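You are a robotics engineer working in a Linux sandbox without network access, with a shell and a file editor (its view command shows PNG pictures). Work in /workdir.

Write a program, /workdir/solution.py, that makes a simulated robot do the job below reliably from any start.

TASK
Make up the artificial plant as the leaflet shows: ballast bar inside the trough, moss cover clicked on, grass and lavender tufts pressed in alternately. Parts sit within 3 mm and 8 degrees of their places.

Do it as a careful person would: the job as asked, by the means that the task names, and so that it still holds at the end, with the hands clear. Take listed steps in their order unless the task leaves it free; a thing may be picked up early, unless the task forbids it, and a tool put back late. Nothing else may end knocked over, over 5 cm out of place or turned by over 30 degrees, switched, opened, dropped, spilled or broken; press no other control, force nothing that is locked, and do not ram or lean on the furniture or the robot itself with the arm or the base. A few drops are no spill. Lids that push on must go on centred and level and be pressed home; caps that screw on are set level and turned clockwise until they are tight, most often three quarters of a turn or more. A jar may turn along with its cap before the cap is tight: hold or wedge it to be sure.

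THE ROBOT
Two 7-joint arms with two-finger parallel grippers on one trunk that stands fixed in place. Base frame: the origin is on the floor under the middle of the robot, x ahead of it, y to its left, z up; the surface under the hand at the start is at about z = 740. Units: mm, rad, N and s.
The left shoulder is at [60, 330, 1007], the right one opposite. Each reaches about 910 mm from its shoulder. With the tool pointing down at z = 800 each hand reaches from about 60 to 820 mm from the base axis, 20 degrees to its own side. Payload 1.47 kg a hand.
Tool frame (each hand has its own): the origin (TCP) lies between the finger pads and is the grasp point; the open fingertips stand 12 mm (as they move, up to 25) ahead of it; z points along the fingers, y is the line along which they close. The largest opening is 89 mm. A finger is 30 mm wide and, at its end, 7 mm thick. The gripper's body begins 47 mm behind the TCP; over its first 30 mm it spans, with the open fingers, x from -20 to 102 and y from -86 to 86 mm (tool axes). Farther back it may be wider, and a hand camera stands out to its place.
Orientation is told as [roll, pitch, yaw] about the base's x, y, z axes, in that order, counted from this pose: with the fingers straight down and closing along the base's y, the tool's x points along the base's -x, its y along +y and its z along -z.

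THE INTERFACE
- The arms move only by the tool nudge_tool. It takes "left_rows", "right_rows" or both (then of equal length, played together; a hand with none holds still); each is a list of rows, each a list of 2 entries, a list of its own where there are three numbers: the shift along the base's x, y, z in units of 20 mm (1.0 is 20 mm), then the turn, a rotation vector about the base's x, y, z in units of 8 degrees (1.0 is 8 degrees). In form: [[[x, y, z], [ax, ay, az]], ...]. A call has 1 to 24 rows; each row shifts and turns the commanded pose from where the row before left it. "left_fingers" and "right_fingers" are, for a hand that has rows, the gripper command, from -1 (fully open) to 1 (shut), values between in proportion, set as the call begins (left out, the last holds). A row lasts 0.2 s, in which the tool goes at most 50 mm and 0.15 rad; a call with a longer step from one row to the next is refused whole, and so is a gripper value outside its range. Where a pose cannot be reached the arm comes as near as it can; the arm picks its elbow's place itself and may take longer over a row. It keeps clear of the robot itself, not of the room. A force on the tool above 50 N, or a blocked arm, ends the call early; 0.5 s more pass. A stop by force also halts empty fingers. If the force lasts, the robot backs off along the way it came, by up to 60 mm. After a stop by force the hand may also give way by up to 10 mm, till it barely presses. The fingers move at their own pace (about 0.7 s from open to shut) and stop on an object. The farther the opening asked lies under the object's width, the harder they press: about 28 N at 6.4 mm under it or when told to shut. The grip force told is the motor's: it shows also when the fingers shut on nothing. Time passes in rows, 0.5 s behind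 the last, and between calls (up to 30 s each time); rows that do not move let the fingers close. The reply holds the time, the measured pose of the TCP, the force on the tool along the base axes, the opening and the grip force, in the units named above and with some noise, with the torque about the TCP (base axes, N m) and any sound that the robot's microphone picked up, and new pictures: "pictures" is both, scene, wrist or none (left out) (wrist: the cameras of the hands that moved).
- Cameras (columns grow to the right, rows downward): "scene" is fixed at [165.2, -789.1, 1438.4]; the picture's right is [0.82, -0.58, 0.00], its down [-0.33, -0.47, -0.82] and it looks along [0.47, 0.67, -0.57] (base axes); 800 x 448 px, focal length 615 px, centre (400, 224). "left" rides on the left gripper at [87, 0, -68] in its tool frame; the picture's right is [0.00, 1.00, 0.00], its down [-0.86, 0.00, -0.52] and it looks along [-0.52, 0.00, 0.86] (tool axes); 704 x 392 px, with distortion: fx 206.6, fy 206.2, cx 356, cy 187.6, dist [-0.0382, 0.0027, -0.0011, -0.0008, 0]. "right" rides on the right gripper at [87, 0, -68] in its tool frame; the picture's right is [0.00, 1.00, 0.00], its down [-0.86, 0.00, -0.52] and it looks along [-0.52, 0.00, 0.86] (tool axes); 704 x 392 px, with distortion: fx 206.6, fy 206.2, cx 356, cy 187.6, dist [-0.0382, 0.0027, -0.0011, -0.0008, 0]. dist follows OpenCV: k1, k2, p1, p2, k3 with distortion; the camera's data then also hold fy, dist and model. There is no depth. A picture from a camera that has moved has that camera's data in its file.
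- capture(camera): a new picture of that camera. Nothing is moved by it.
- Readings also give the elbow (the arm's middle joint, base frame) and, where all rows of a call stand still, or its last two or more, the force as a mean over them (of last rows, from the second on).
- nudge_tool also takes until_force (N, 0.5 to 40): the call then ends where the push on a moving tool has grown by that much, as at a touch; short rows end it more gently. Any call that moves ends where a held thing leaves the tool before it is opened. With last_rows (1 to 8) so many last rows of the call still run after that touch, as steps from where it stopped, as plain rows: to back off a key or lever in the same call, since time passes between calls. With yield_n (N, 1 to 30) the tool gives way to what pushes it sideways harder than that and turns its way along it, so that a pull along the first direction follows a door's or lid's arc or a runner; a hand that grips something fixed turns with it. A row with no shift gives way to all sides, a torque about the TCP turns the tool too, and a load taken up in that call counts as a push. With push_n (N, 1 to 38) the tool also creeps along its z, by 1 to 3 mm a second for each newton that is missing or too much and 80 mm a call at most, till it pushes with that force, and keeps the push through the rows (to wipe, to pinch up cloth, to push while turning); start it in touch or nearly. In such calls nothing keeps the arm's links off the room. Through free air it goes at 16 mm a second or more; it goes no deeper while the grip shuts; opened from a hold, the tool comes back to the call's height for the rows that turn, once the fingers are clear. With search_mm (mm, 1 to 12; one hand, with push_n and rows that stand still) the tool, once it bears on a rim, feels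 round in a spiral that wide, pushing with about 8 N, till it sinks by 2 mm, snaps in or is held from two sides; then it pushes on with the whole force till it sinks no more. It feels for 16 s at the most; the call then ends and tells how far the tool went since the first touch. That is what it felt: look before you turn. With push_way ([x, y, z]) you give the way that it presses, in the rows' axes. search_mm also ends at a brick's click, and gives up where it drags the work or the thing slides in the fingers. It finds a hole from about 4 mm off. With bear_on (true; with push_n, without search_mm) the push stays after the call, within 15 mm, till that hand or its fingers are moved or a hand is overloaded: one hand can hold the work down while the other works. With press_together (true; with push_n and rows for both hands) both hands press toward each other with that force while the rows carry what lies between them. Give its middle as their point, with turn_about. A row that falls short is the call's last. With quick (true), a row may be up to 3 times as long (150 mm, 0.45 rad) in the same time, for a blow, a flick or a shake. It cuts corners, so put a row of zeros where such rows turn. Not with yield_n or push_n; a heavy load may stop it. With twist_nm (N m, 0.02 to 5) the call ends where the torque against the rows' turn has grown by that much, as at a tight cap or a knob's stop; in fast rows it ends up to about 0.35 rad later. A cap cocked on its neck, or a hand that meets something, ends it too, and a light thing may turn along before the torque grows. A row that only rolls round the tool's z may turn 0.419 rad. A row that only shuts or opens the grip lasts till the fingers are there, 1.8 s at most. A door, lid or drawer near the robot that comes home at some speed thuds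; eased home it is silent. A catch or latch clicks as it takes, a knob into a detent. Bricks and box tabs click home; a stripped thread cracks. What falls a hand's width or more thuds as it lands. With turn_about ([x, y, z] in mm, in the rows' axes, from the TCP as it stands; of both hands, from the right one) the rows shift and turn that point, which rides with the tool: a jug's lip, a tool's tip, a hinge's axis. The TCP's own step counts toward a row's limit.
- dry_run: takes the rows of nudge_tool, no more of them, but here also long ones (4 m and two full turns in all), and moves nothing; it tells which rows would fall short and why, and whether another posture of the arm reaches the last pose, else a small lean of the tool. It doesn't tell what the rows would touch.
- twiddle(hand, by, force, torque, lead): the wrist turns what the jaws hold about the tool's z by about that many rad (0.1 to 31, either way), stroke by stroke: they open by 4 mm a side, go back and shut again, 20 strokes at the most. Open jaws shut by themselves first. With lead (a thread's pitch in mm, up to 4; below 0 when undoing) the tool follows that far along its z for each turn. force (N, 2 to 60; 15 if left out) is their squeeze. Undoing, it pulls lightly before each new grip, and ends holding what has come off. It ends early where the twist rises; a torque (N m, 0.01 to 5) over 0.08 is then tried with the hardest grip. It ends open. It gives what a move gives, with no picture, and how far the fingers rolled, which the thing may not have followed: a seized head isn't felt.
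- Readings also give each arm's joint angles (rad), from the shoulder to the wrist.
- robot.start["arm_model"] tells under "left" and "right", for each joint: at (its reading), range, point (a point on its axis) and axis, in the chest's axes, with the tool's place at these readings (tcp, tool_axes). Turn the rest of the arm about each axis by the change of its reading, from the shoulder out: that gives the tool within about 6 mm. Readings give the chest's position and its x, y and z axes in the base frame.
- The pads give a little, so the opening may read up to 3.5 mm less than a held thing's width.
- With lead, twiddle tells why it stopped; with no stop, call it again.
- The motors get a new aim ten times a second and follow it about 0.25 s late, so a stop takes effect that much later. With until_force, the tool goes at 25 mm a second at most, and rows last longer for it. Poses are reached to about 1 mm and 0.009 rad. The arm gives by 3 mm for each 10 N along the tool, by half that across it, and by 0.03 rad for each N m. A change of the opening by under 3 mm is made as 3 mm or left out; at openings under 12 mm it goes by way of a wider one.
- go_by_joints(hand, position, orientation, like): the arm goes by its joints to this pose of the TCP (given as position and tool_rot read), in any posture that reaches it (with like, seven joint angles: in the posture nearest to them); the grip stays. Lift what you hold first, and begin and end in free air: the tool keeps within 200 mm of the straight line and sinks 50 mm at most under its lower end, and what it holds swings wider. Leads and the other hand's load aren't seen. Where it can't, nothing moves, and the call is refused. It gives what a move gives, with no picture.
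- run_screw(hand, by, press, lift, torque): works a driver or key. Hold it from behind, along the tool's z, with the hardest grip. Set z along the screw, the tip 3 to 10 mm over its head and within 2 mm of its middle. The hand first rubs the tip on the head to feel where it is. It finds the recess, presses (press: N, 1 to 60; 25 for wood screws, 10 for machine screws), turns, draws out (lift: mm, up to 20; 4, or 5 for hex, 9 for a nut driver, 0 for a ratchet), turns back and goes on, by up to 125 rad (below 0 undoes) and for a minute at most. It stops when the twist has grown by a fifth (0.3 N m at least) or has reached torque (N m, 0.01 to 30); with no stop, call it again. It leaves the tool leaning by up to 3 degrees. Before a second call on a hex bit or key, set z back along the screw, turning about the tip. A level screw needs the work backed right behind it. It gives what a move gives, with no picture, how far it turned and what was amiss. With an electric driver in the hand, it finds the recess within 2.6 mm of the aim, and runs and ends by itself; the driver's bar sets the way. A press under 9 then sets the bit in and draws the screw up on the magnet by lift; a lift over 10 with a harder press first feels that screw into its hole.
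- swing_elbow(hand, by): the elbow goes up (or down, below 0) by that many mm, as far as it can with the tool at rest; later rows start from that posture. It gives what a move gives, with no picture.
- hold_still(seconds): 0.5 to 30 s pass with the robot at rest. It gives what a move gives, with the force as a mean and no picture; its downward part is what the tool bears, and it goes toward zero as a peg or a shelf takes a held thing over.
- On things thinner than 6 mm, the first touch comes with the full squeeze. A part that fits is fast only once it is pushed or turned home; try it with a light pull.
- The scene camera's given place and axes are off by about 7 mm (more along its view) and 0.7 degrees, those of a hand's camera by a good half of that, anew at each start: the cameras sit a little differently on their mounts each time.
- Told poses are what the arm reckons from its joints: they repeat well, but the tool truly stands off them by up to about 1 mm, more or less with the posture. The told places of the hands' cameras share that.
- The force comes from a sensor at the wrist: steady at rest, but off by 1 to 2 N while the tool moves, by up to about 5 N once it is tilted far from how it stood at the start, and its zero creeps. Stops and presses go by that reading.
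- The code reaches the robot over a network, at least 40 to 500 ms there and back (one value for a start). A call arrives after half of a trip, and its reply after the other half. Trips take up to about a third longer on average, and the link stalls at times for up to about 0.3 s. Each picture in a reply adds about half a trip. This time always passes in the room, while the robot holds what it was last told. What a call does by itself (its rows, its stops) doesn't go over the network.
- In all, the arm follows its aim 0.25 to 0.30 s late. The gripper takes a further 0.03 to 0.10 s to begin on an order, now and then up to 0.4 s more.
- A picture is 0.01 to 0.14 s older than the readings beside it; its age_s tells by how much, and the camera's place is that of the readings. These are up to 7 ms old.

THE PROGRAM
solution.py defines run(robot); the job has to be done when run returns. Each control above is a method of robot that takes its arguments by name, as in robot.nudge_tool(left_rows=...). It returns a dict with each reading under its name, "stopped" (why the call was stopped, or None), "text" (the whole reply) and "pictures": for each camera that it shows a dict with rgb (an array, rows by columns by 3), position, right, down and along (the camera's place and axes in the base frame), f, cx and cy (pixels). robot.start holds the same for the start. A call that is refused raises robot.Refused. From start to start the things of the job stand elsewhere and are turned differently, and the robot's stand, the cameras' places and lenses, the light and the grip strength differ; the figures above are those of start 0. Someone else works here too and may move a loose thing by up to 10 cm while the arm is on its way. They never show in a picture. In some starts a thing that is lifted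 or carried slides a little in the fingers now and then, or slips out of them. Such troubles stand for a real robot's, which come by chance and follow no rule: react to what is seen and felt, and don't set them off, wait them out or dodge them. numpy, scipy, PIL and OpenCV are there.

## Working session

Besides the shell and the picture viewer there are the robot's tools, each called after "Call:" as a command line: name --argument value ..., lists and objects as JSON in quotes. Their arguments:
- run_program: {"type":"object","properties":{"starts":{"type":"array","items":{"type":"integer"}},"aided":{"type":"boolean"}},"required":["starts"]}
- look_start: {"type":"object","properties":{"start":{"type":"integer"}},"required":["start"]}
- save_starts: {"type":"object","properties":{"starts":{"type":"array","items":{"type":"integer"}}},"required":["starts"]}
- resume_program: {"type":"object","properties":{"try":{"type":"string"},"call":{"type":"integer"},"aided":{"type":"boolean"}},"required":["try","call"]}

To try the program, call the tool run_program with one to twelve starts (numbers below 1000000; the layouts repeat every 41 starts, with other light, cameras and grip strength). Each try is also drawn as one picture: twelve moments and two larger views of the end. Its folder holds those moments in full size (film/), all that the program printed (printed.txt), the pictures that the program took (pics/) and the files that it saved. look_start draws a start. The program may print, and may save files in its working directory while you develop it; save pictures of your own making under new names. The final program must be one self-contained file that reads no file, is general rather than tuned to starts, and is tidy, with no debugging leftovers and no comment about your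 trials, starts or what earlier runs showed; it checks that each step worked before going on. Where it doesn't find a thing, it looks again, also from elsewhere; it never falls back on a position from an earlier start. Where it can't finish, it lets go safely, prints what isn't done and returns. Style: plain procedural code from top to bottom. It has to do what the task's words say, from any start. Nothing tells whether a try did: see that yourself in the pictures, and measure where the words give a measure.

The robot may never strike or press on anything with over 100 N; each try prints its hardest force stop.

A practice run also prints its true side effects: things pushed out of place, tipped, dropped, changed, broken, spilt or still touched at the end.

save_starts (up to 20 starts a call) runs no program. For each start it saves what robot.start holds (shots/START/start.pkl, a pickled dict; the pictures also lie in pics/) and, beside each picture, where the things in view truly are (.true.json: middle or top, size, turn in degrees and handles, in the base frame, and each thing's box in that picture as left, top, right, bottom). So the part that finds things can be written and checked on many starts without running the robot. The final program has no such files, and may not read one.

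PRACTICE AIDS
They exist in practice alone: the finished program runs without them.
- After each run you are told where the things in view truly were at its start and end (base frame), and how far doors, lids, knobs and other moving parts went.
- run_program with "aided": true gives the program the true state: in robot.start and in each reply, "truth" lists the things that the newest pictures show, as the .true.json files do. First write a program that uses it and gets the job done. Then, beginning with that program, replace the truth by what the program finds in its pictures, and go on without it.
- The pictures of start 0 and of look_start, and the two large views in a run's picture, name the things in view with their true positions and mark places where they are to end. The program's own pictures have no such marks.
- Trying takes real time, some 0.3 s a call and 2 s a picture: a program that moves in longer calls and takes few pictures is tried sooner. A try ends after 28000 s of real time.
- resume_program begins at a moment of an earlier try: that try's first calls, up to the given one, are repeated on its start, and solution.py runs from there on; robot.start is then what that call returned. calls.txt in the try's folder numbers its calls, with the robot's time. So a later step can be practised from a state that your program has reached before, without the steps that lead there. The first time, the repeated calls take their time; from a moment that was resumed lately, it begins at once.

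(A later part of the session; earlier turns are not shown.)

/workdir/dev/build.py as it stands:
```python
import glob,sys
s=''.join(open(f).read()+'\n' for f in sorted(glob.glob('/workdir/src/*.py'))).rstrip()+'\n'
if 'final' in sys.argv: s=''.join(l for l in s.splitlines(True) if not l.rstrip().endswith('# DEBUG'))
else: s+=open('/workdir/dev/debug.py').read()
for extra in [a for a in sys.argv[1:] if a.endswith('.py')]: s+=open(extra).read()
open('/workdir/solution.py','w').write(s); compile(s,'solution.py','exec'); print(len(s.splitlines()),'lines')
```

```bash
cd /workdir && grep -v " box " runs/028_start114/notes.txt | cut -c1-200 | head -150
```

```text
8 STEP survey () 0
27 survey <leaflet [888.6 -80.  871.7] h90.0> <bar [ 666.6 -383.8  768. ] h47.7> <cover [ 724.2 -133.8  757. ] h74.6> <trough [611.7 -77.4 790. ] h89.7> <rack [603.5 199.4 757. ] h89.8> <l [501.1 177.
27 STEP calibrate ('right', 'cover') 0
34 measure right <cover [ 720.1 -135.   757. ] h74.7> 1.00 4.58 [0, 1, 2, 3, 4, 5, 6] 0.05
50 calibrate right [2.13 1.4  0.12 0.   0.   0.  ] 14 0.11 <cover [ 723.  -136.7  757. ] h74.7>
50 STEP put_bar_in () 0
54 measure right <trough [609.9 -77.2 790. ] h89.8> 1.00 2.13 None None
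60 measure right <bar [ 666.4 -386.2  768. ] h47.4> 1.00 2.88 None None
72 grasp right bar 30.00 [ 0.53  0.52 -0.23]
78 in hand [ 0.03 -0.08 -0.01] 0.06 0.91 None None
78 trough aside [ 1.04 -0.27  0.  ] 1.27 1.00
86 bar lowered 1.10 [-0.1, -0.1, -2.6]
94 measure right <trough [609.9 -77.6 790. ] h89.9> 1.00 0.51 None None
95 bar seated [0.23 0.03 0.  ] [0.   0.   0.64] 1.00
95 STEP click_cover_on () 0
98 measure right <trough [609.9 -77.5 790. ] h89.8> 1.00 0.14 None None
101 measure right <cover [ 722.4 -136.2  757. ] h74.7> 1.00 0.91 [0, 1, 2, 3, 4, 5, 6] 0.07
114 grasp right cover 0.00 [ 4.4   2.76 12.25]
118 Setback: the fingers did not shut on the cover
156 survey <leaflet [888.6 -84.  871.7] h90.0> <cover [ 740.4 -197.2  757. ] h71.4> <trough [611.8 -79.7 790. ] h90.0> <rack [602.7 197.8 757. ] h90.0> <l [479.8 -66.9 752.2] h-37 s9 q0.63> <l [501.3 
156 STEP click_cover_on () 1
164 measure right <trough [609.6 -77.8 790. ] h89.8> 1.00 3.24 None None
168 measure right <cover [ 738.8 -196.7  757. ] h71.4> 1.00 1.81 [0, 1, 2, 3, 4, 5, 6] 0.10
179 grasp right cover 58.10 [-0.2   0.27  0.35]
184 in hand [-0.32 -0.41  0.55] 0.02 1.00 [2, 3, 4, 5] 0.19
184 trough aside [ 1.01 -1.02  0.  ] 1.77 0.99
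194 feel [0. 0. 0.] [-0.06  0.55  6.7 ]
196 press 27 ['heard: snap'] [610.6 -77.8 811.5] [-11.9, -6.8, 25.6]
198 press 36 ['heard: snap'] [611.8 -76.5 809.1] [-14.2, -8.2, 35.3]
200 pull -35.30 0.00
204 pull -14.70 0.00
207 pull -6.70 0.10
210 pull -2.30 0.00
212 pull 0.00 0.20
215 pull 2.30 0.30
220 STEP clear_round_planter () 0
220 planter True False [105.8  117.95 201.82]
224 measure right <planter [609.6 -77.8 799.5] h89.5> 0.89 0.77 [0, 1, 2, 3, 4, 5, 6] 0.06
236 grasp right planter 58.10 [ 0.39 -0.24 -0.25]
245 put down right <planter [ 660.  -300.   799.5] h90.0> -0.10
250 STEP calibrate ('left', 'planter') 0
253 measure right <planter [ 659.4 -300.1  799.5] h89.9> 0.88 0.86 [0, 1, 2, 3, 4, 5, 6] 0.08
272 calibrate left [-0.25  1.73  4.75 -0.    0.01 -0.  ] 18 0.15 <planter [ 659.9 -302.9  799.5] h89.9>
272 STEP survey () 0
292 survey <leaflet [888.6 -92.  871.7] h90.0> <planter [ 660.6 -300.   799.5] h90.3> <rack [601.6 194.4 757. ] h90.8> <l [499.3 173.5 752.6] h-172 s10 q0.51> <g [460.5 305.8 752.2] h-5 s10 q0.53> <l 
292 STEP plant (0,) 0
292 chosen <g [536.7   2.  751.9] h64 s9 q0.40> left True 1.48 34
302 examine <g [431.6  17.3 751.8] h53 s10 q0.68> <g [537.3   2.9 753.5] h64 s11 q1.54> <l [681.4  63.5 803.9] h-150 s2 q0.30> <l [493.  134.1 798.1] h-170 s8 q0.26>
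315 grasp left grass 13.90 [ 0.96 -0.09  0.93]
335 offered [476.2  79.2 875.9] -9.90 -8.32 <g [476.4  53.  889. ] h-89 s63 q0.58> ('g', [476.0, 50.0, 891.0], 26.0, 27, array([  0.05,  -0.53, 101.43]), 88.8, 0.1)
348 received 68.00 32.40 [-2.9, 0.1, 0.8]
378 peg fit [array([-0.4, -0.4, -0.3, -0. ]), array([ 0.1, -0.2,  0.4,  0.2]), array([-0.5, -0.7, -0.6, -1.1]), array([0.7, 0.3, 0.6, 0.2])] [ 0.36 -2.68]
378 inspect [-0.3   0.41 66.16] [-0.08 -0.4  21.17] 3 ('g', [476.0, 42.0, 935.0], -30.0, 1, array([-0.86,  0.89, 20.  ]), 32.4, 28.0)
388 socket 0 [-0.96  0.33  0.  ] [0, 1, 2, 3] 0.16
388 alike 0.91
398 feel [0. 0. 0.] [-0.22 -0.63 11.47]
401 press 17 ['heard: snap'] [ 660.7 -418.6  852.4] [-6.2, 0.3, 16.9]
403 press 24 ['heard: snap'] [ 661.7 -419.2  852.2] [-8.4, 0.0, 23.3]
406 press 32 ['heard: snap'] [ 663.3 -420.4  851.7] [-9.6, 0.0, 31.3]
407 pull -30.90 -0.10
411 pull -15.30 -0.10
414 pull -8.50 0.00
417 pull -3.60 -0.10
419 pull -1.60 0.10
422 pull 0.40 0.40
424 pull 2.70 0.50
430 STEP plant (2,) 0
430 chosen <g [431.6  17.3 751.8] h53 s10 q0.68> left True 1.37 34
443 examine <g [433.9  21.8 753.8] h50 s11 q1.58> <l [477.1 -73.  752. ] h-35 s10 q0.62> <l [491.7 139.3 796.3] h179 s-5 q0.26>
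457 grasp left grass 13.90 [-0.48 -0.25  0.4 ]
479 offered [414.4 -38.9 844.5] -10.08 -8.13 <g [415.  -66.  856.7] h-89 s63 q0.57> ('g', [415.0, -69.0, 860.0], -15.0, 26, array([  0.75,  -0.28, 101.04]), 88.8, 0.0)
492 received 68.00 31.70 [-2.9, -0.5, 0.6]
523 peg fit [array([-0.3, -0.4, -0.4, -0. ]), array([ 0.1,  0.2,  0.1, -1.1]), array([-0.4, -0.7, -0.7,  0.2]), array([0.5, 0.5, 0.4, 0.2])] [ 0.6  -2.87]
523 inspect [-2.45 -0.38 66.35] [-0.61 -1.05 21.39] 3 ('g', [414.0, -77.0, 935.0], -76.0, 1, array([-1.55,  0.43, 19.4 ]), 31.7, 27.7)
532 socket 2 [1.59 0.76 0.  ] [1, 2, 3, 4, 5] 0.13
532 alike 0.90
542 feel [-0.13 -0.65  0.  ] [-0.52 -1.02 11.98]
545 press 17 ['heard: snap'] [ 659.4 -338.5  852.1] [-6.9, -1.1, 15.9]
547 press 24 ['heard: snap'] [ 660.5 -338.8  851.9] [-9.3, -0.7, 22.6]
550 press 32 ['heard: snap'] [ 662.9 -339.   851.6] [-10.7, -1.2, 31.2]
551 pull -30.40 -0.10
555 pull -14.80 -0.40
558 pull -7.30 -0.30
561 pull -2.40 -0.30
564 pull -0.90 -0.30
566 pull 0.50 -0.20
569 pull 1.50 -0.30
571 pull 4.80 0.50
577 STEP plant (4,) 0
577 chosen <g [737.2 252.8 752. ] h122 s9 q0.44> left True 2.54 34
588 examine <g [736.8 255.3 753.4] h120 s11 q1.45>
603 grasp left grass 13.90 [ 0.3  -0.75  0.6 ]
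624 offered [415.6 -40.4 846.5] -9.97 -8.12 <g [415.4 -67.8 858.2] h-92 s63 q0.55> ('g', [416.0, -71.0, 862.0], 45.0, 25, array([  2.62,  -0.48, 101.34]), 88.8, 0.0)
637 received 68.00 31.70 [-1.3, -0.1, 0.0]
668 peg fit [array([-0.6, -0.5,  0.1, -0. ]), array([0.1, 0.1, 0.3, 0.1]), array([-0.3, -1.3,  0.5, -0. ]), array([ 0.8,  0.1,  0.6, -0. ])] [ 0.69 -2.43]
668 inspect [-1.24 -1.47 64.13] [ 2.27 -1.84 19.27] 3 ('g', [415.0, -78.0, 936.0], -13.0, 2, array([-0.16, -0.19, 18.6 ]), 31.7, 28.0)
678 socket 4 [3.16 2.07 0.  ] [1, 3, 4, 5] 0.10
678 alike 0.91
684 STRESS drop [38.3   0.28 37.26] [0, 2]
695 Setback: STRESS
729 survey <leaflet [888.6 -84.  871.7] h90.0> <planter [ 657.  -296.3  799.5] h90.2> <rack [601.9 197.6 757. ] h90.1> <l [496.8 174.9 755.7] h-166 s9 q0.66> <g [461.1 305.4 752.3] h-7 s10 q0.58> <l [
729 STEP plant (4,) 1
729 chosen <g [461.1 305.4 752.3] h-7 s10 q0.58> left True 13.72 34
741 examine <g [466.3 304.5 753.9] h-3 s11 q1.40> <l [498.4 169.8 752.4] h-168 s8 q0.58>
755 grasp left grass 13.90 [-0.84  0.25  0.38]
773 offered [474.   -0.6 845.3] -9.87 -5.97 <g [474.6 -30.2 857.3] h-89 s61 q0.54> ('g', [474.0, -32.0, 859.0], 21.0, 26, array([  3.85,   0.72, 102.  ]), 88.8, 0.1)
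786 received 67.00 31.90 [0.3, 0.7, 0.3]
818 peg fit [array([-0.4, -0.5,  0. , -0.2]), array([-0.1, -0.1,  0.2,  0. ]), array([-0.3, -1.3,  0.3, -0.3]), array([0.7, 0.3, 0.3, 0.5])] [ 0.7  -2.53]
818 inspect [-2.62  0.39 66.47] [ 2.54 -1.97 21.83] 3 ('g', [475.0, -41.0, 934.0], -37.0, 3, array([-0.15,  1.  , 21.  ]), 31.9, 27.5)
827 socket 4 [ 0.21 -0.47  0.  ] [1, 3, 4, 5] 0.11
827 alike 0.88
832 STRESS drop [38.96  0.27 50.52] [0, 2]
844 Setback: STRESS
882 survey <leaflet [888.6 -84.  871.7] h90.0> <planter [ 656.3 -296.8  799.5] h89.8> <rack [601.5 196.8 757. ] h89.8> <l [498.1 175.  752.4] h-167 s10 q0.61> <l [477.6 -67.3 751.9] h-37 s9 q0.61> <l 
882 STEP plant (4,) 2
882 chosen <g [ 384.1 -519.3  751.8] h-167 s8 q0.35> right False 2.99 52
889 examine <g [ 382.6 -518.5  753.9] h178 s11 q1.60>
904 grasp right grass 32.90 [-0.07 -0.42 -0.65]
916 put down right <g [ 384.2 -180.   760.9] h180 s25 q1.60> 0.39
922 chosen <g [ 380.8 -180.   753.3] h180 s11 q1.00> left True 1.48 34
935 examine <g [ 386.9 -170.7  752.9] h179 s11 q1.54>
950 grasp left grass 13.90 [0.62 0.34 0.51]
968 offered [476.4  -0.9 845.8] -9.79 -11.22 <g [476.7 -28.2 860.5] h-90 s67 q0.61> ('g', [476.0, -30.0, 861.0], -42.0, 26, array([  1.34,  -0.11, 102.06]), 88.8, 0.0)
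981 received 67.00 31.20 [-2.2, 0.1, 0.5]
1012 peg fit [array([-0.2, -0.5, -0.4,  0.1]), array([ 0.3,  0.2,  0. , -0. ]), array([-1.6, -1.3, -1. , -1.8]), array([0.3, 0.2, 0.8, 0.8])] [ 0.72 -1.15]
1012 inspect [ 2.36 -1.41 64.71] [-1.11 -0.89 19.85] 3 ('g', [476.0, -37.0, 934.0], -105.0, 3, array([-0.91,  0.18, 20.8 ]), 31.2, 28.2)
1022 socket 4 [ 0.34 -1.17  0.  ] [1, 3, 4, 5] 0.10
1022 alike 0.90
1028 STRESS drop [39.49 -0.83 41.48] [0, 2]
```

```bash
cd /workdir && grep -v " box " runs/028_start118/notes.txt | cut -c1-170 | sed -n 15,140p
```

```text
82 STEP click_cover_on () 0
84 measure right <trough [ 522.6 -117.5  790. ] h12.0> 0.99 0.17 None None
87 measure right <cover [ 598.7 -257.2  757. ] h3.7> 1.00 0.40 [0, 1, 2, 3, 4, 5, 6] 0.06
97 grasp right cover 58.00 [ 0.22  0.18 -0.35]
100 in hand [ 0.26 -1.24 -0.12] 0.11 1.00 [2, 3, 4, 5] 0.19
100 trough aside [0.1  0.33 0.  ] 2.30 1.00
108 feel [0. 0. 0.] [ 0.37 -0.7   3.2 ]
110   pushed [ 0.19 -0.85  6.7 ]
112 press 27 ['heard: snap'] [ 523.3 -116.1  810.8] [-10.4, -2.7, 26.7]
115 press 36 ['heard: snap'] [ 524.9 -115.6  807.5] [-12.8, -5.5, 36.6]
116 pull -34.30 0.00
120 pull -12.90 0.10
122 pull -4.00 0.10
125 pull -1.80 0.10
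127 pull 0.00 0.20
129 pull 2.20 0.20
134 STEP clear_round_planter () 0
134 planter True False [ 95.85 213.23 330.6 ]
138 measure right <planter [ 519.8 -119.   799.5] h11.9> 1.00 3.26 [0, 1, 2, 3, 4, 5, 6] 0.14
149 grasp right planter 58.00 [-0.08  1.32  0.65]
156 put down right <planter [ 560.  -260.   799.5] h60.0> 0.10
161 STEP calibrate ('left', 'planter') 0
163 measure right <planter [ 560.9 -262.7  799.5] h59.5> 1.00 3.78 [0, 1, 2, 3, 4, 5, 6] 0.17
180 calibrate left [-1.92 -0.89  0.83 -0.01  0.    0.  ] 17 0.09 <planter [ 559.  -261.6  799.5] h59.4>
180 STEP survey () 0
202 survey <leaflet [880.6 -60.  871.7] h90.0> <planter [ 560.2 -261.5  799.5] h59.5> <rack [560.6 188.6 757. ] h65.5> <l [596.5  40.8 752.1] h15 s9 q0.67> <l [443.4 -22.
202 STEP plant (0,) 0
202 chosen <g [718.7 316.  752.3] h7 s9 q0.36> left True 1.48 34
214 examine <g [634.2 191.3 769.9] h2 s-15 q0.61> <g [723.1 320.4 752.9] h13 s11 q1.26>
224 grasp left grass 13.90 [-0.5  -0.23  0.34]
244 offered [473.3  40.3 845.8] -10.03 -8.57 <g [473.2   9.8 860.4] h-90 s64 q0.57> ('g', [473.0, 8.0, 865.0], 17.0, 25, array([ 2.89,  1.38, 96.79]), 88.8, 0.1)
257 received 67.00 31.60 [2.5, -0.3, -0.4]
284 peg fit [array([0.8, 0.3, 0.2, 0. ]), array([-0.2, -0.2,  0.1,  0.6]), array([ 0.4,  0.9,  3.8, -0. ]), array([-1.1, -0.6, -0.4, -0.6])] [ 0.62 -2.7 ]
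284 inspect [-1.93  1.35 64.37] [-2.39  1.79 19.37] 3 ('g', [472.0, -1.0, 937.0], -42.0, 1, array([-1.43,  0.78, 18.4 ]), 31.6, 28.0)
294 socket 0 [ 0.   -0.23  0.  ] [0] 0.00
294 alike 0.79
303 feel [0. 0. 0.] [-0.33 -0.11 11.73]
305 press 17 ['heard: snap'] [ 501.1 -359.3  850.2] [-6.1, -0.4, 17.0]
307 press 24 ['heard: snap'] [ 502.2 -359.6  850.4] [-10.1, -0.4, 24.6]
309 press 32 ['heard: snap'] [ 503.4 -359.9  850. ] [-10.6, 0.5, 30.4]
311 pull -30.10 0.00
314 pull -10.90 0.10
317 pull -2.80 0.00
319 pull -2.00 0.20
322 pull 2.30 0.40
326 STEP plant (2,) 0
326 chosen <g [634.2 191.3 769.9] h2 s-15 q0.61> left True 0.29 34
340 examine <g [710.9  59.4 752. ] h88 s9 q0.58> <g [636.7 180.9 753. ] h6 s11 q0.92> <l [595.3  40.9 752.6] h19 s10 q0.66>
340 chosen <g [710.9  59.4 752. ] h88 s9 q0.58> left True 5.86 34
348 examine <l [595.3  40.6 751.9] h17 s9 q0.73> <g [713.7  63.  753.6] h86 s11 q1.49> <g [635.1 186.8 752.3] h-21 s10 q0.45>
363 grasp left grass 13.90 [ 0.88 -0.39  0.73]
381 offered [474.9  39.8 844.7] -9.99 -6.45 <g [474.9   6.9 856.9] h-91 s62 q0.57> ('g', [475.0, 8.0, 858.0], 50.0, 26, array([  1.01,   1.81, 102.07]), 88.8, 0.0)
394 received 67.00 32.40 [2.4, -0.7, -0.3]
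422 peg fit [array([ 0.9,  0.5,  0.3, -0.1]), array([-0.3, -0.1,  2.6,  0.2]), array([0.7, 1.2, 4. , 0.2]), array([-0.7, -0.7, -0.4, -0.6])] [ 0.53 -3.87]
422 inspect [-1.98  0.51 70.5 ] [-0.01  1.84 25.57] 3 ('g', [475.0, -4.0, 932.0], -8.0, 4, array([ 0.29,  0.5 , 23.  ]), 32.4, 27.6)
432 socket 2 [ 1.5  -0.45  0.  ] [1, 2, 3] 0.10
432 alike 0.88
440 feel [-0.34  0.   -0.02] [ 0.02 -0.27  4.98]
443   pushed [-0.37 -0.53 13.86]
445 press 17 ['heard: snap'] [ 539.8 -292.7  854.9] [-5.1, -0.1, 17.2]
447 press 24 ['heard: snap'] [ 540.3 -292.8  854.7] [-7.6, 0.6, 23.6]
449 press 32 ['heard: snap'] [ 541.1 -292.9  854.4] [-10.8, 0.2, 32.0]
451 pull -31.80 0.00
454 pull -13.20 0.10
457 pull -4.50 0.10
460 pull -1.40 0.40
462 pull 2.90 0.30
467 STEP plant (4,) 0
467 chosen <g [584.8 372.  751.8] h4 s9 q0.54> left True 12.45 34
479 examine <g [590.6 375.2 753.9] h3 s11 q1.34>
494 grasp left grass 13.90 [-0.19 -0.69  0.16]
516 offered [475.1  38.5 845.8] -10.17 -8.14 <g [474.9   9.1 857.5] h-91 s63 q0.55> ('g', [475.0, 9.0, 861.0], -8.0, 25, array([  1.98,   0.72, 102.73]), 88.8, 0.1)
528 received 68.00 31.90 [-0.6, -0.3, -0.4]
556 peg fit [array([0.8, 0.5, 0.1, 0. ]), array([-0.1, -0.3,  0. , -0.1]), array([0.8, 1. , 3.8, 0.5]), array([-0.6, -0.7, -0.6, -0.2])] [ 0.46 -3.62]
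556 inspect [-0.5   1.13 67.89] [ 0.08  1.66 22.89] 3 ('g', [475.0, 0.0, 935.0], -70.0, 1, array([ 0.78, -0.46, 20.  ]), 31.9, 28.4)
565 socket 4 [0.14 0.07 0.  ] [1, 3, 4, 5] 0.12
565 alike 0.85
574 feel [-0.09 -0.05 -0.  ] [-0.18 -0.1  12.87]
576 press 17 ['heard: snap'] [ 581.6 -224.8  852.7] [-6.0, 0.1, 15.3]
582 STEP plant (6,) 0
582 chosen <g [635.1 186.8 752.3] h-21 s10 q0.45> left False 1.01 52
592 examine <g [638.6 182.9 757.6] h6 s-0 q0.96>
609 grasp left grass 31.60 [-0.04  0.16  0.86]
620 put down left <g [359.6  79.3 753. ] h60 s11 q0.96> -0.22
626 chosen <g [359.6  79.3 753.3] h60 s11 q1.00> left True 1.48 34
631 examine <g [359.4  84.8 753.6] h59 s11 q1.57> <l [438.7 -22.3 752.3] h-177 s9 q0.55> <l [420.2 203.5 786.1] h82 s-78 q0.41>
644 grasp left grass 13.90 [-0.29  0.33  0.65]
664 offered [475.2  40.9 846. ] -9.96 -8.92 <g [476.   11.6 857.4] h-88 s64 q0.57> ('g', [476.0, 12.0, 860.0], -14.0, 26, array([ -1.54,  -1.66, 102.62]), 88.8, 0.2)
677 received 68.00 31.60 [-0.7, -0.6, 0.0]
706 peg fit [array([0.6, 0.6, 0.4, 0. ]), array([-0.1, -0.1,  0.2, -0. ]), array([1.1, 1.1, 3.8, 0.6]), array([-0.8, -0.6, -0.2, -0.7])] [ 0.43 -2.9 ]
706 inspect [-1.25  1.69 67.92] [-1.61  1.89 22.92] 3 ('g', [476.0, 2.0, 934.0], -76.0, 1, array([ 0.18, -0.04, 21.  ]), 31.6, 27.4)
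714 socket 6 [ 0.41 -0.75  0.  ] [3, 5, 6] 0.03
714 alike 0.82
722 feel [-0.07 -0.02  0.  ] [-0.12  0.13  4.3 ]
724   pushed [-0.27 -0.47 13.2 ]
726 press 17 ['heard: snap'] [ 621.7 -158.   853.2] [-6.2, -3.0, 16.5]
731 STEP plant (1,) 0
731 chosen <l [437.  238.9 752.2] h-119 s10 q0.54> left True 1.38 34
745 examine <l [438.3 238.6 752.9] h-120 s11 q1.58>
760 grasp left lavender 13.90 [0.99 0.59 0.56]
778 offered [475.8  40.3 844.9] -9.91 -9.63 <l [476.   10.6 859.4] h-90 s65 q0.48> ('l', [476.0, 12.0, 858.0], 41.0, 26, array([ -0.59,  -0.36, 104.32]), 88.8, 0.0)
790 received 67.00 31.60 [-0.6, -0.2, -0.6]
818 peg fit [array([ 0.6,  0.4,  0.4, -0. ]), array([-0.2, -0.2, -0. , -0. ]), array([0.3, 0.7, 0.8, 1.3]), array([-0.6, -0.6, -0.4, -0.6])] [ 0.63 -2.95]
818 inspect [-1.58  0.87 71.03] [-2.46  1.38 26.04] 3 ('l', [474.0, 1.0, 931.0], -17.0, 1, array([-1.73, -0.58, 24.11]), 31.6, 28.2)
828 socket 1 [0.1  0.99 0.  ] [1] 0.01
828 alike 0.96
840 feel [-0.14 -0.11  0.  ] [-0.23 -0.05 12.08]
842 press 17 ['heard: snap'] [ 521.8 -323.5  856.7] [-8.2, -0.8, 17.2]
848 STEP plant (3,) 0
848 chosen <l [438.7 -22.3 752.3] h-177 s9 q0.55> left True 1.48 34
861 examine <l [441.3 -22.4 752.5] h177 s11 q1.74>
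875 grasp left lavender 13.90 [-0.03  0.53  0.58]
891 offered [475.8  39.4 845.4] -10.06 -10.69 <l [475.8   8.9 861.3] h-91 s65 q0.49> ('l', [476.0, 13.0, 857.0], 12.0, 26, array([ -0.19,   0.2 , 106.  ]), 88.8, 0.1)
903 received 67.00 31.60 [-0.1, 0.0, -0.5]
932 peg fit [array([0.7, 0.3, 0.1, 0. ]), array([ 0. , -0.3,  0. ,  0.1]), array([0.7, 0.8, 1.1, 0.2]), array([-0.5, -0.8, -0.5, -0.4])] [ 0.73 -3.96]
932 inspect [ 1.27  0.91 73.52] [-0.4   1.58 28.56] 3 ('l', [476.0, 0.0, 929.0], -46.0, 1, array([ 0.21, -0.4 , 25.9 ]), 31.6, 28.1)
941 socket 3 [ 0.42 -0.73  0.  ] [3] 0.01
941 alike 0.95
946 STRESS drop [-0.36 -0.96 41.  ] [0, 2, 4, 6, 1]
```

```bash
cd /workdir && grep -H "slipped\|stopped\|shifted in\|not sit\|alike 0.[0-7]\|alike -" runs/0[12]*/notes.txt | grep -v "runs/027" | cut -c1-200; ls -d runs/* | wc -l
```

```text
runs/024_start100/notes.txt:334 stopped stopped in row 7 (right hand): the held thing left the tool; the commanded  0.00 [474.6   5.2 940.1]
runs/024_start100/notes.txt:334 Setback: the grass slipped out of the right hand
runs/024_start100/notes.txt:996 stopped stopped in row 21 (right hand): the held thing left the tool; the commanded 0.00 [475.7   0.4 947.8]
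runs/024_start100/notes.txt:996 Setback: the lavender slipped out of the right hand
runs/024_start101/notes.txt:115 Setback: the cover has shifted in the fingers
runs/024_start103/notes.txt:636 stopped stopped in row 1 (left hand): the held thing left the tool; the commanded p 0.00 [ 642.1 -112.5  800.5]
runs/024_start103/notes.txt:636 Setback: the grass slipped out of the left hand
runs/024_start103/notes.txt:702 stopped stopped in row 5 (left hand): the held thing left the tool; the commanded p 0.00 [ 629.8 -107.8  827.8]
runs/024_start103/notes.txt:702 Setback: the grass slipped out of the left hand
runs/024_start103/notes.txt:1221 Setback: the tuft does not sit well in the right hand
runs/024_start103/notes.txt:1364 stopped stopped in row 7 (right hand): the held thing left the tool; the commanded  0.00 [437.8 -79.6 962.9]
runs/024_start103/notes.txt:1364 Setback: the lavender slipped out of the right hand
runs/026_start111/notes.txt:249 stopped stopped in row 19 (right hand): the held thing left the tool; the commanded 0.00 [474.7   1.  920.7]
runs/026_start111/notes.txt:249 Setback: the grass slipped out of the right hand
runs/026_start111/notes.txt:1651 Setback: the tuft does not sit well in the right hand
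runs/026_start113/notes.txt:65 Setback: the bar has shifted in the fingers
runs/026_start113/notes.txt:171 stopped stopped in row 22 (right hand): the held thing left the tool; the commanded 0.00 [421.7 -57.6 875. ]
runs/026_start113/notes.txt:171 Setback: the cover slipped out of the right hand
runs/026_start113/notes.txt:1016 stopped stopped in row 4 (left hand): the held thing left the tool; the commanded p 0.00 [ 527.4 -270.8  857.4]
runs/026_start113/notes.txt:1016 Setback: the grass slipped out of the left hand
runs/026_start113/notes.txt:1181 stopped stopped in row 4 (left hand): the held thing left the tool; the commanded p 0.00 [399.9 267.7 795.4]
runs/026_start113/notes.txt:1181 Setback: the grass slipped out of the left hand
runs/026_start113/notes.txt:1325 stopped stopped in row 6 (right hand): the held thing left the tool; the commanded  0.00 [ 489.8 -108.5  957. ]
runs/026_start113/notes.txt:1325 Setback: the grass slipped out of the right hand
runs/026_start113/notes.txt:1697 stopped stopped in row 6 (right hand): the held thing left the tool; the commanded  8.40 [ 399.6 -379.7 1030.1]
runs/026_start113/notes.txt:1697 Setback: the lavender slipped out of the right hand
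runs/026_start113/notes.txt:1843 Setback: the tuft does not sit well in the right hand
runs/026_start113/notes.txt:1986 stopped stopped in row 10 (right hand): the held thing left the tool; the commanded 0.00 [ 400.2 -293.8 1017.9]
runs/026_start113/notes.txt:1986 Setback: the lavender slipped out of the right hand
runs/026_start113/notes.txt:2390 stopped stopped in row 12 (right hand): the held thing left the tool; the commanded 0.00 [474.8   3.1 910.7]
runs/026_start113/notes.txt:2390 Setback: the lavender slipped out of the right hand
runs/026_start113/notes.txt:2449 stopped stopped in row 13 (left hand): the held thing left the tool; the commanded  0.00 [473.7  39.2 844.2]
runs/026_start113/notes.txt:2449 Setback: the lavender slipped out of the left hand
runs/026_start116/notes.txt:120 Setback: the bar has shifted in the fingers
runs/026_start117/notes.txt:549 stopped stopped in row 11 (left hand): the held thing left the tool; the commanded  0.00 [457.4  53.5 839. ]
runs/026_start117/notes.txt:549 Setback: the grass slipped out of the left hand
runs/026_start117/notes.txt:878 stopped stopped in row 23 (right hand): the held thing left the tool; the commanded 0.00 [477.5   4.3 945. ]
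runs/026_start117/notes.txt:878 Setback: the grass slipped out of the right hand
runs/026_start117/notes.txt:1439 stopped stopped in row 10 (left hand): the held thing left the tool; the commanded  0.00 [498.2  53.1 795.6]
runs/026_start117/notes.txt:1439 Setback: the lavender slipped out of the left hand
runs/028_start118/notes.txt:294 alike 0.79
68
```

View /workdir/runs/028_start114/film.png

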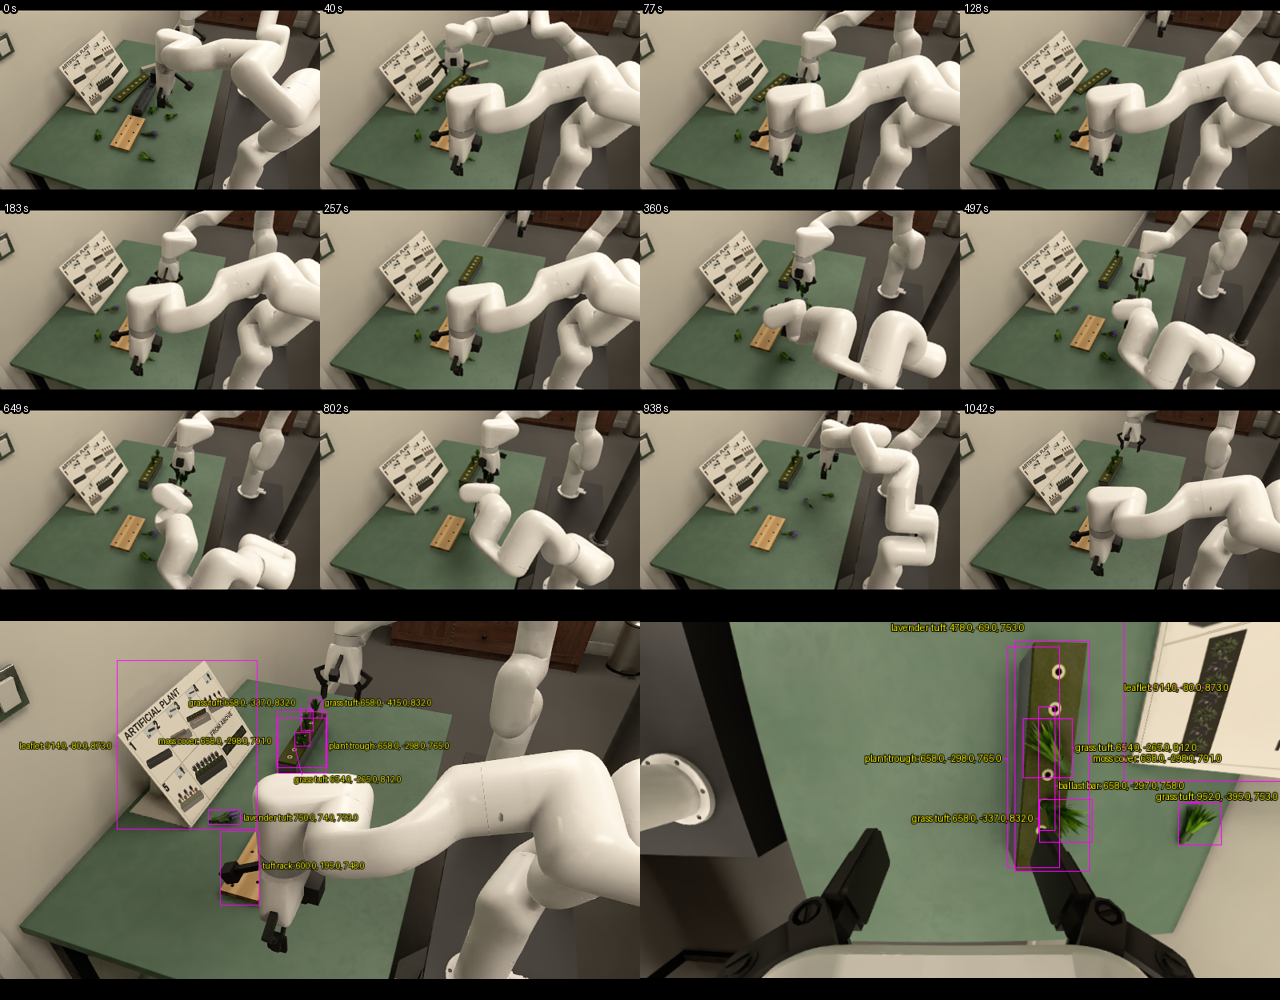

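```bash
cd /workdir && python3 dev/build.py && cat > dev/judge.py <<'EOF'
import sys,glob,re
for d in sorted(glob.glob(f'/workdir/runs/{sys.argv[1]}_*')):
    p=open(d+'/printed.txt').read().strip().splitlines()
    print(d.split('/')[-1], len(open(d+'/calls.txt').readlines()), '|', ' '.join(l.replace('Setback: ','') for l in p)[:600])
EOF
```

```text
1886 lines
```

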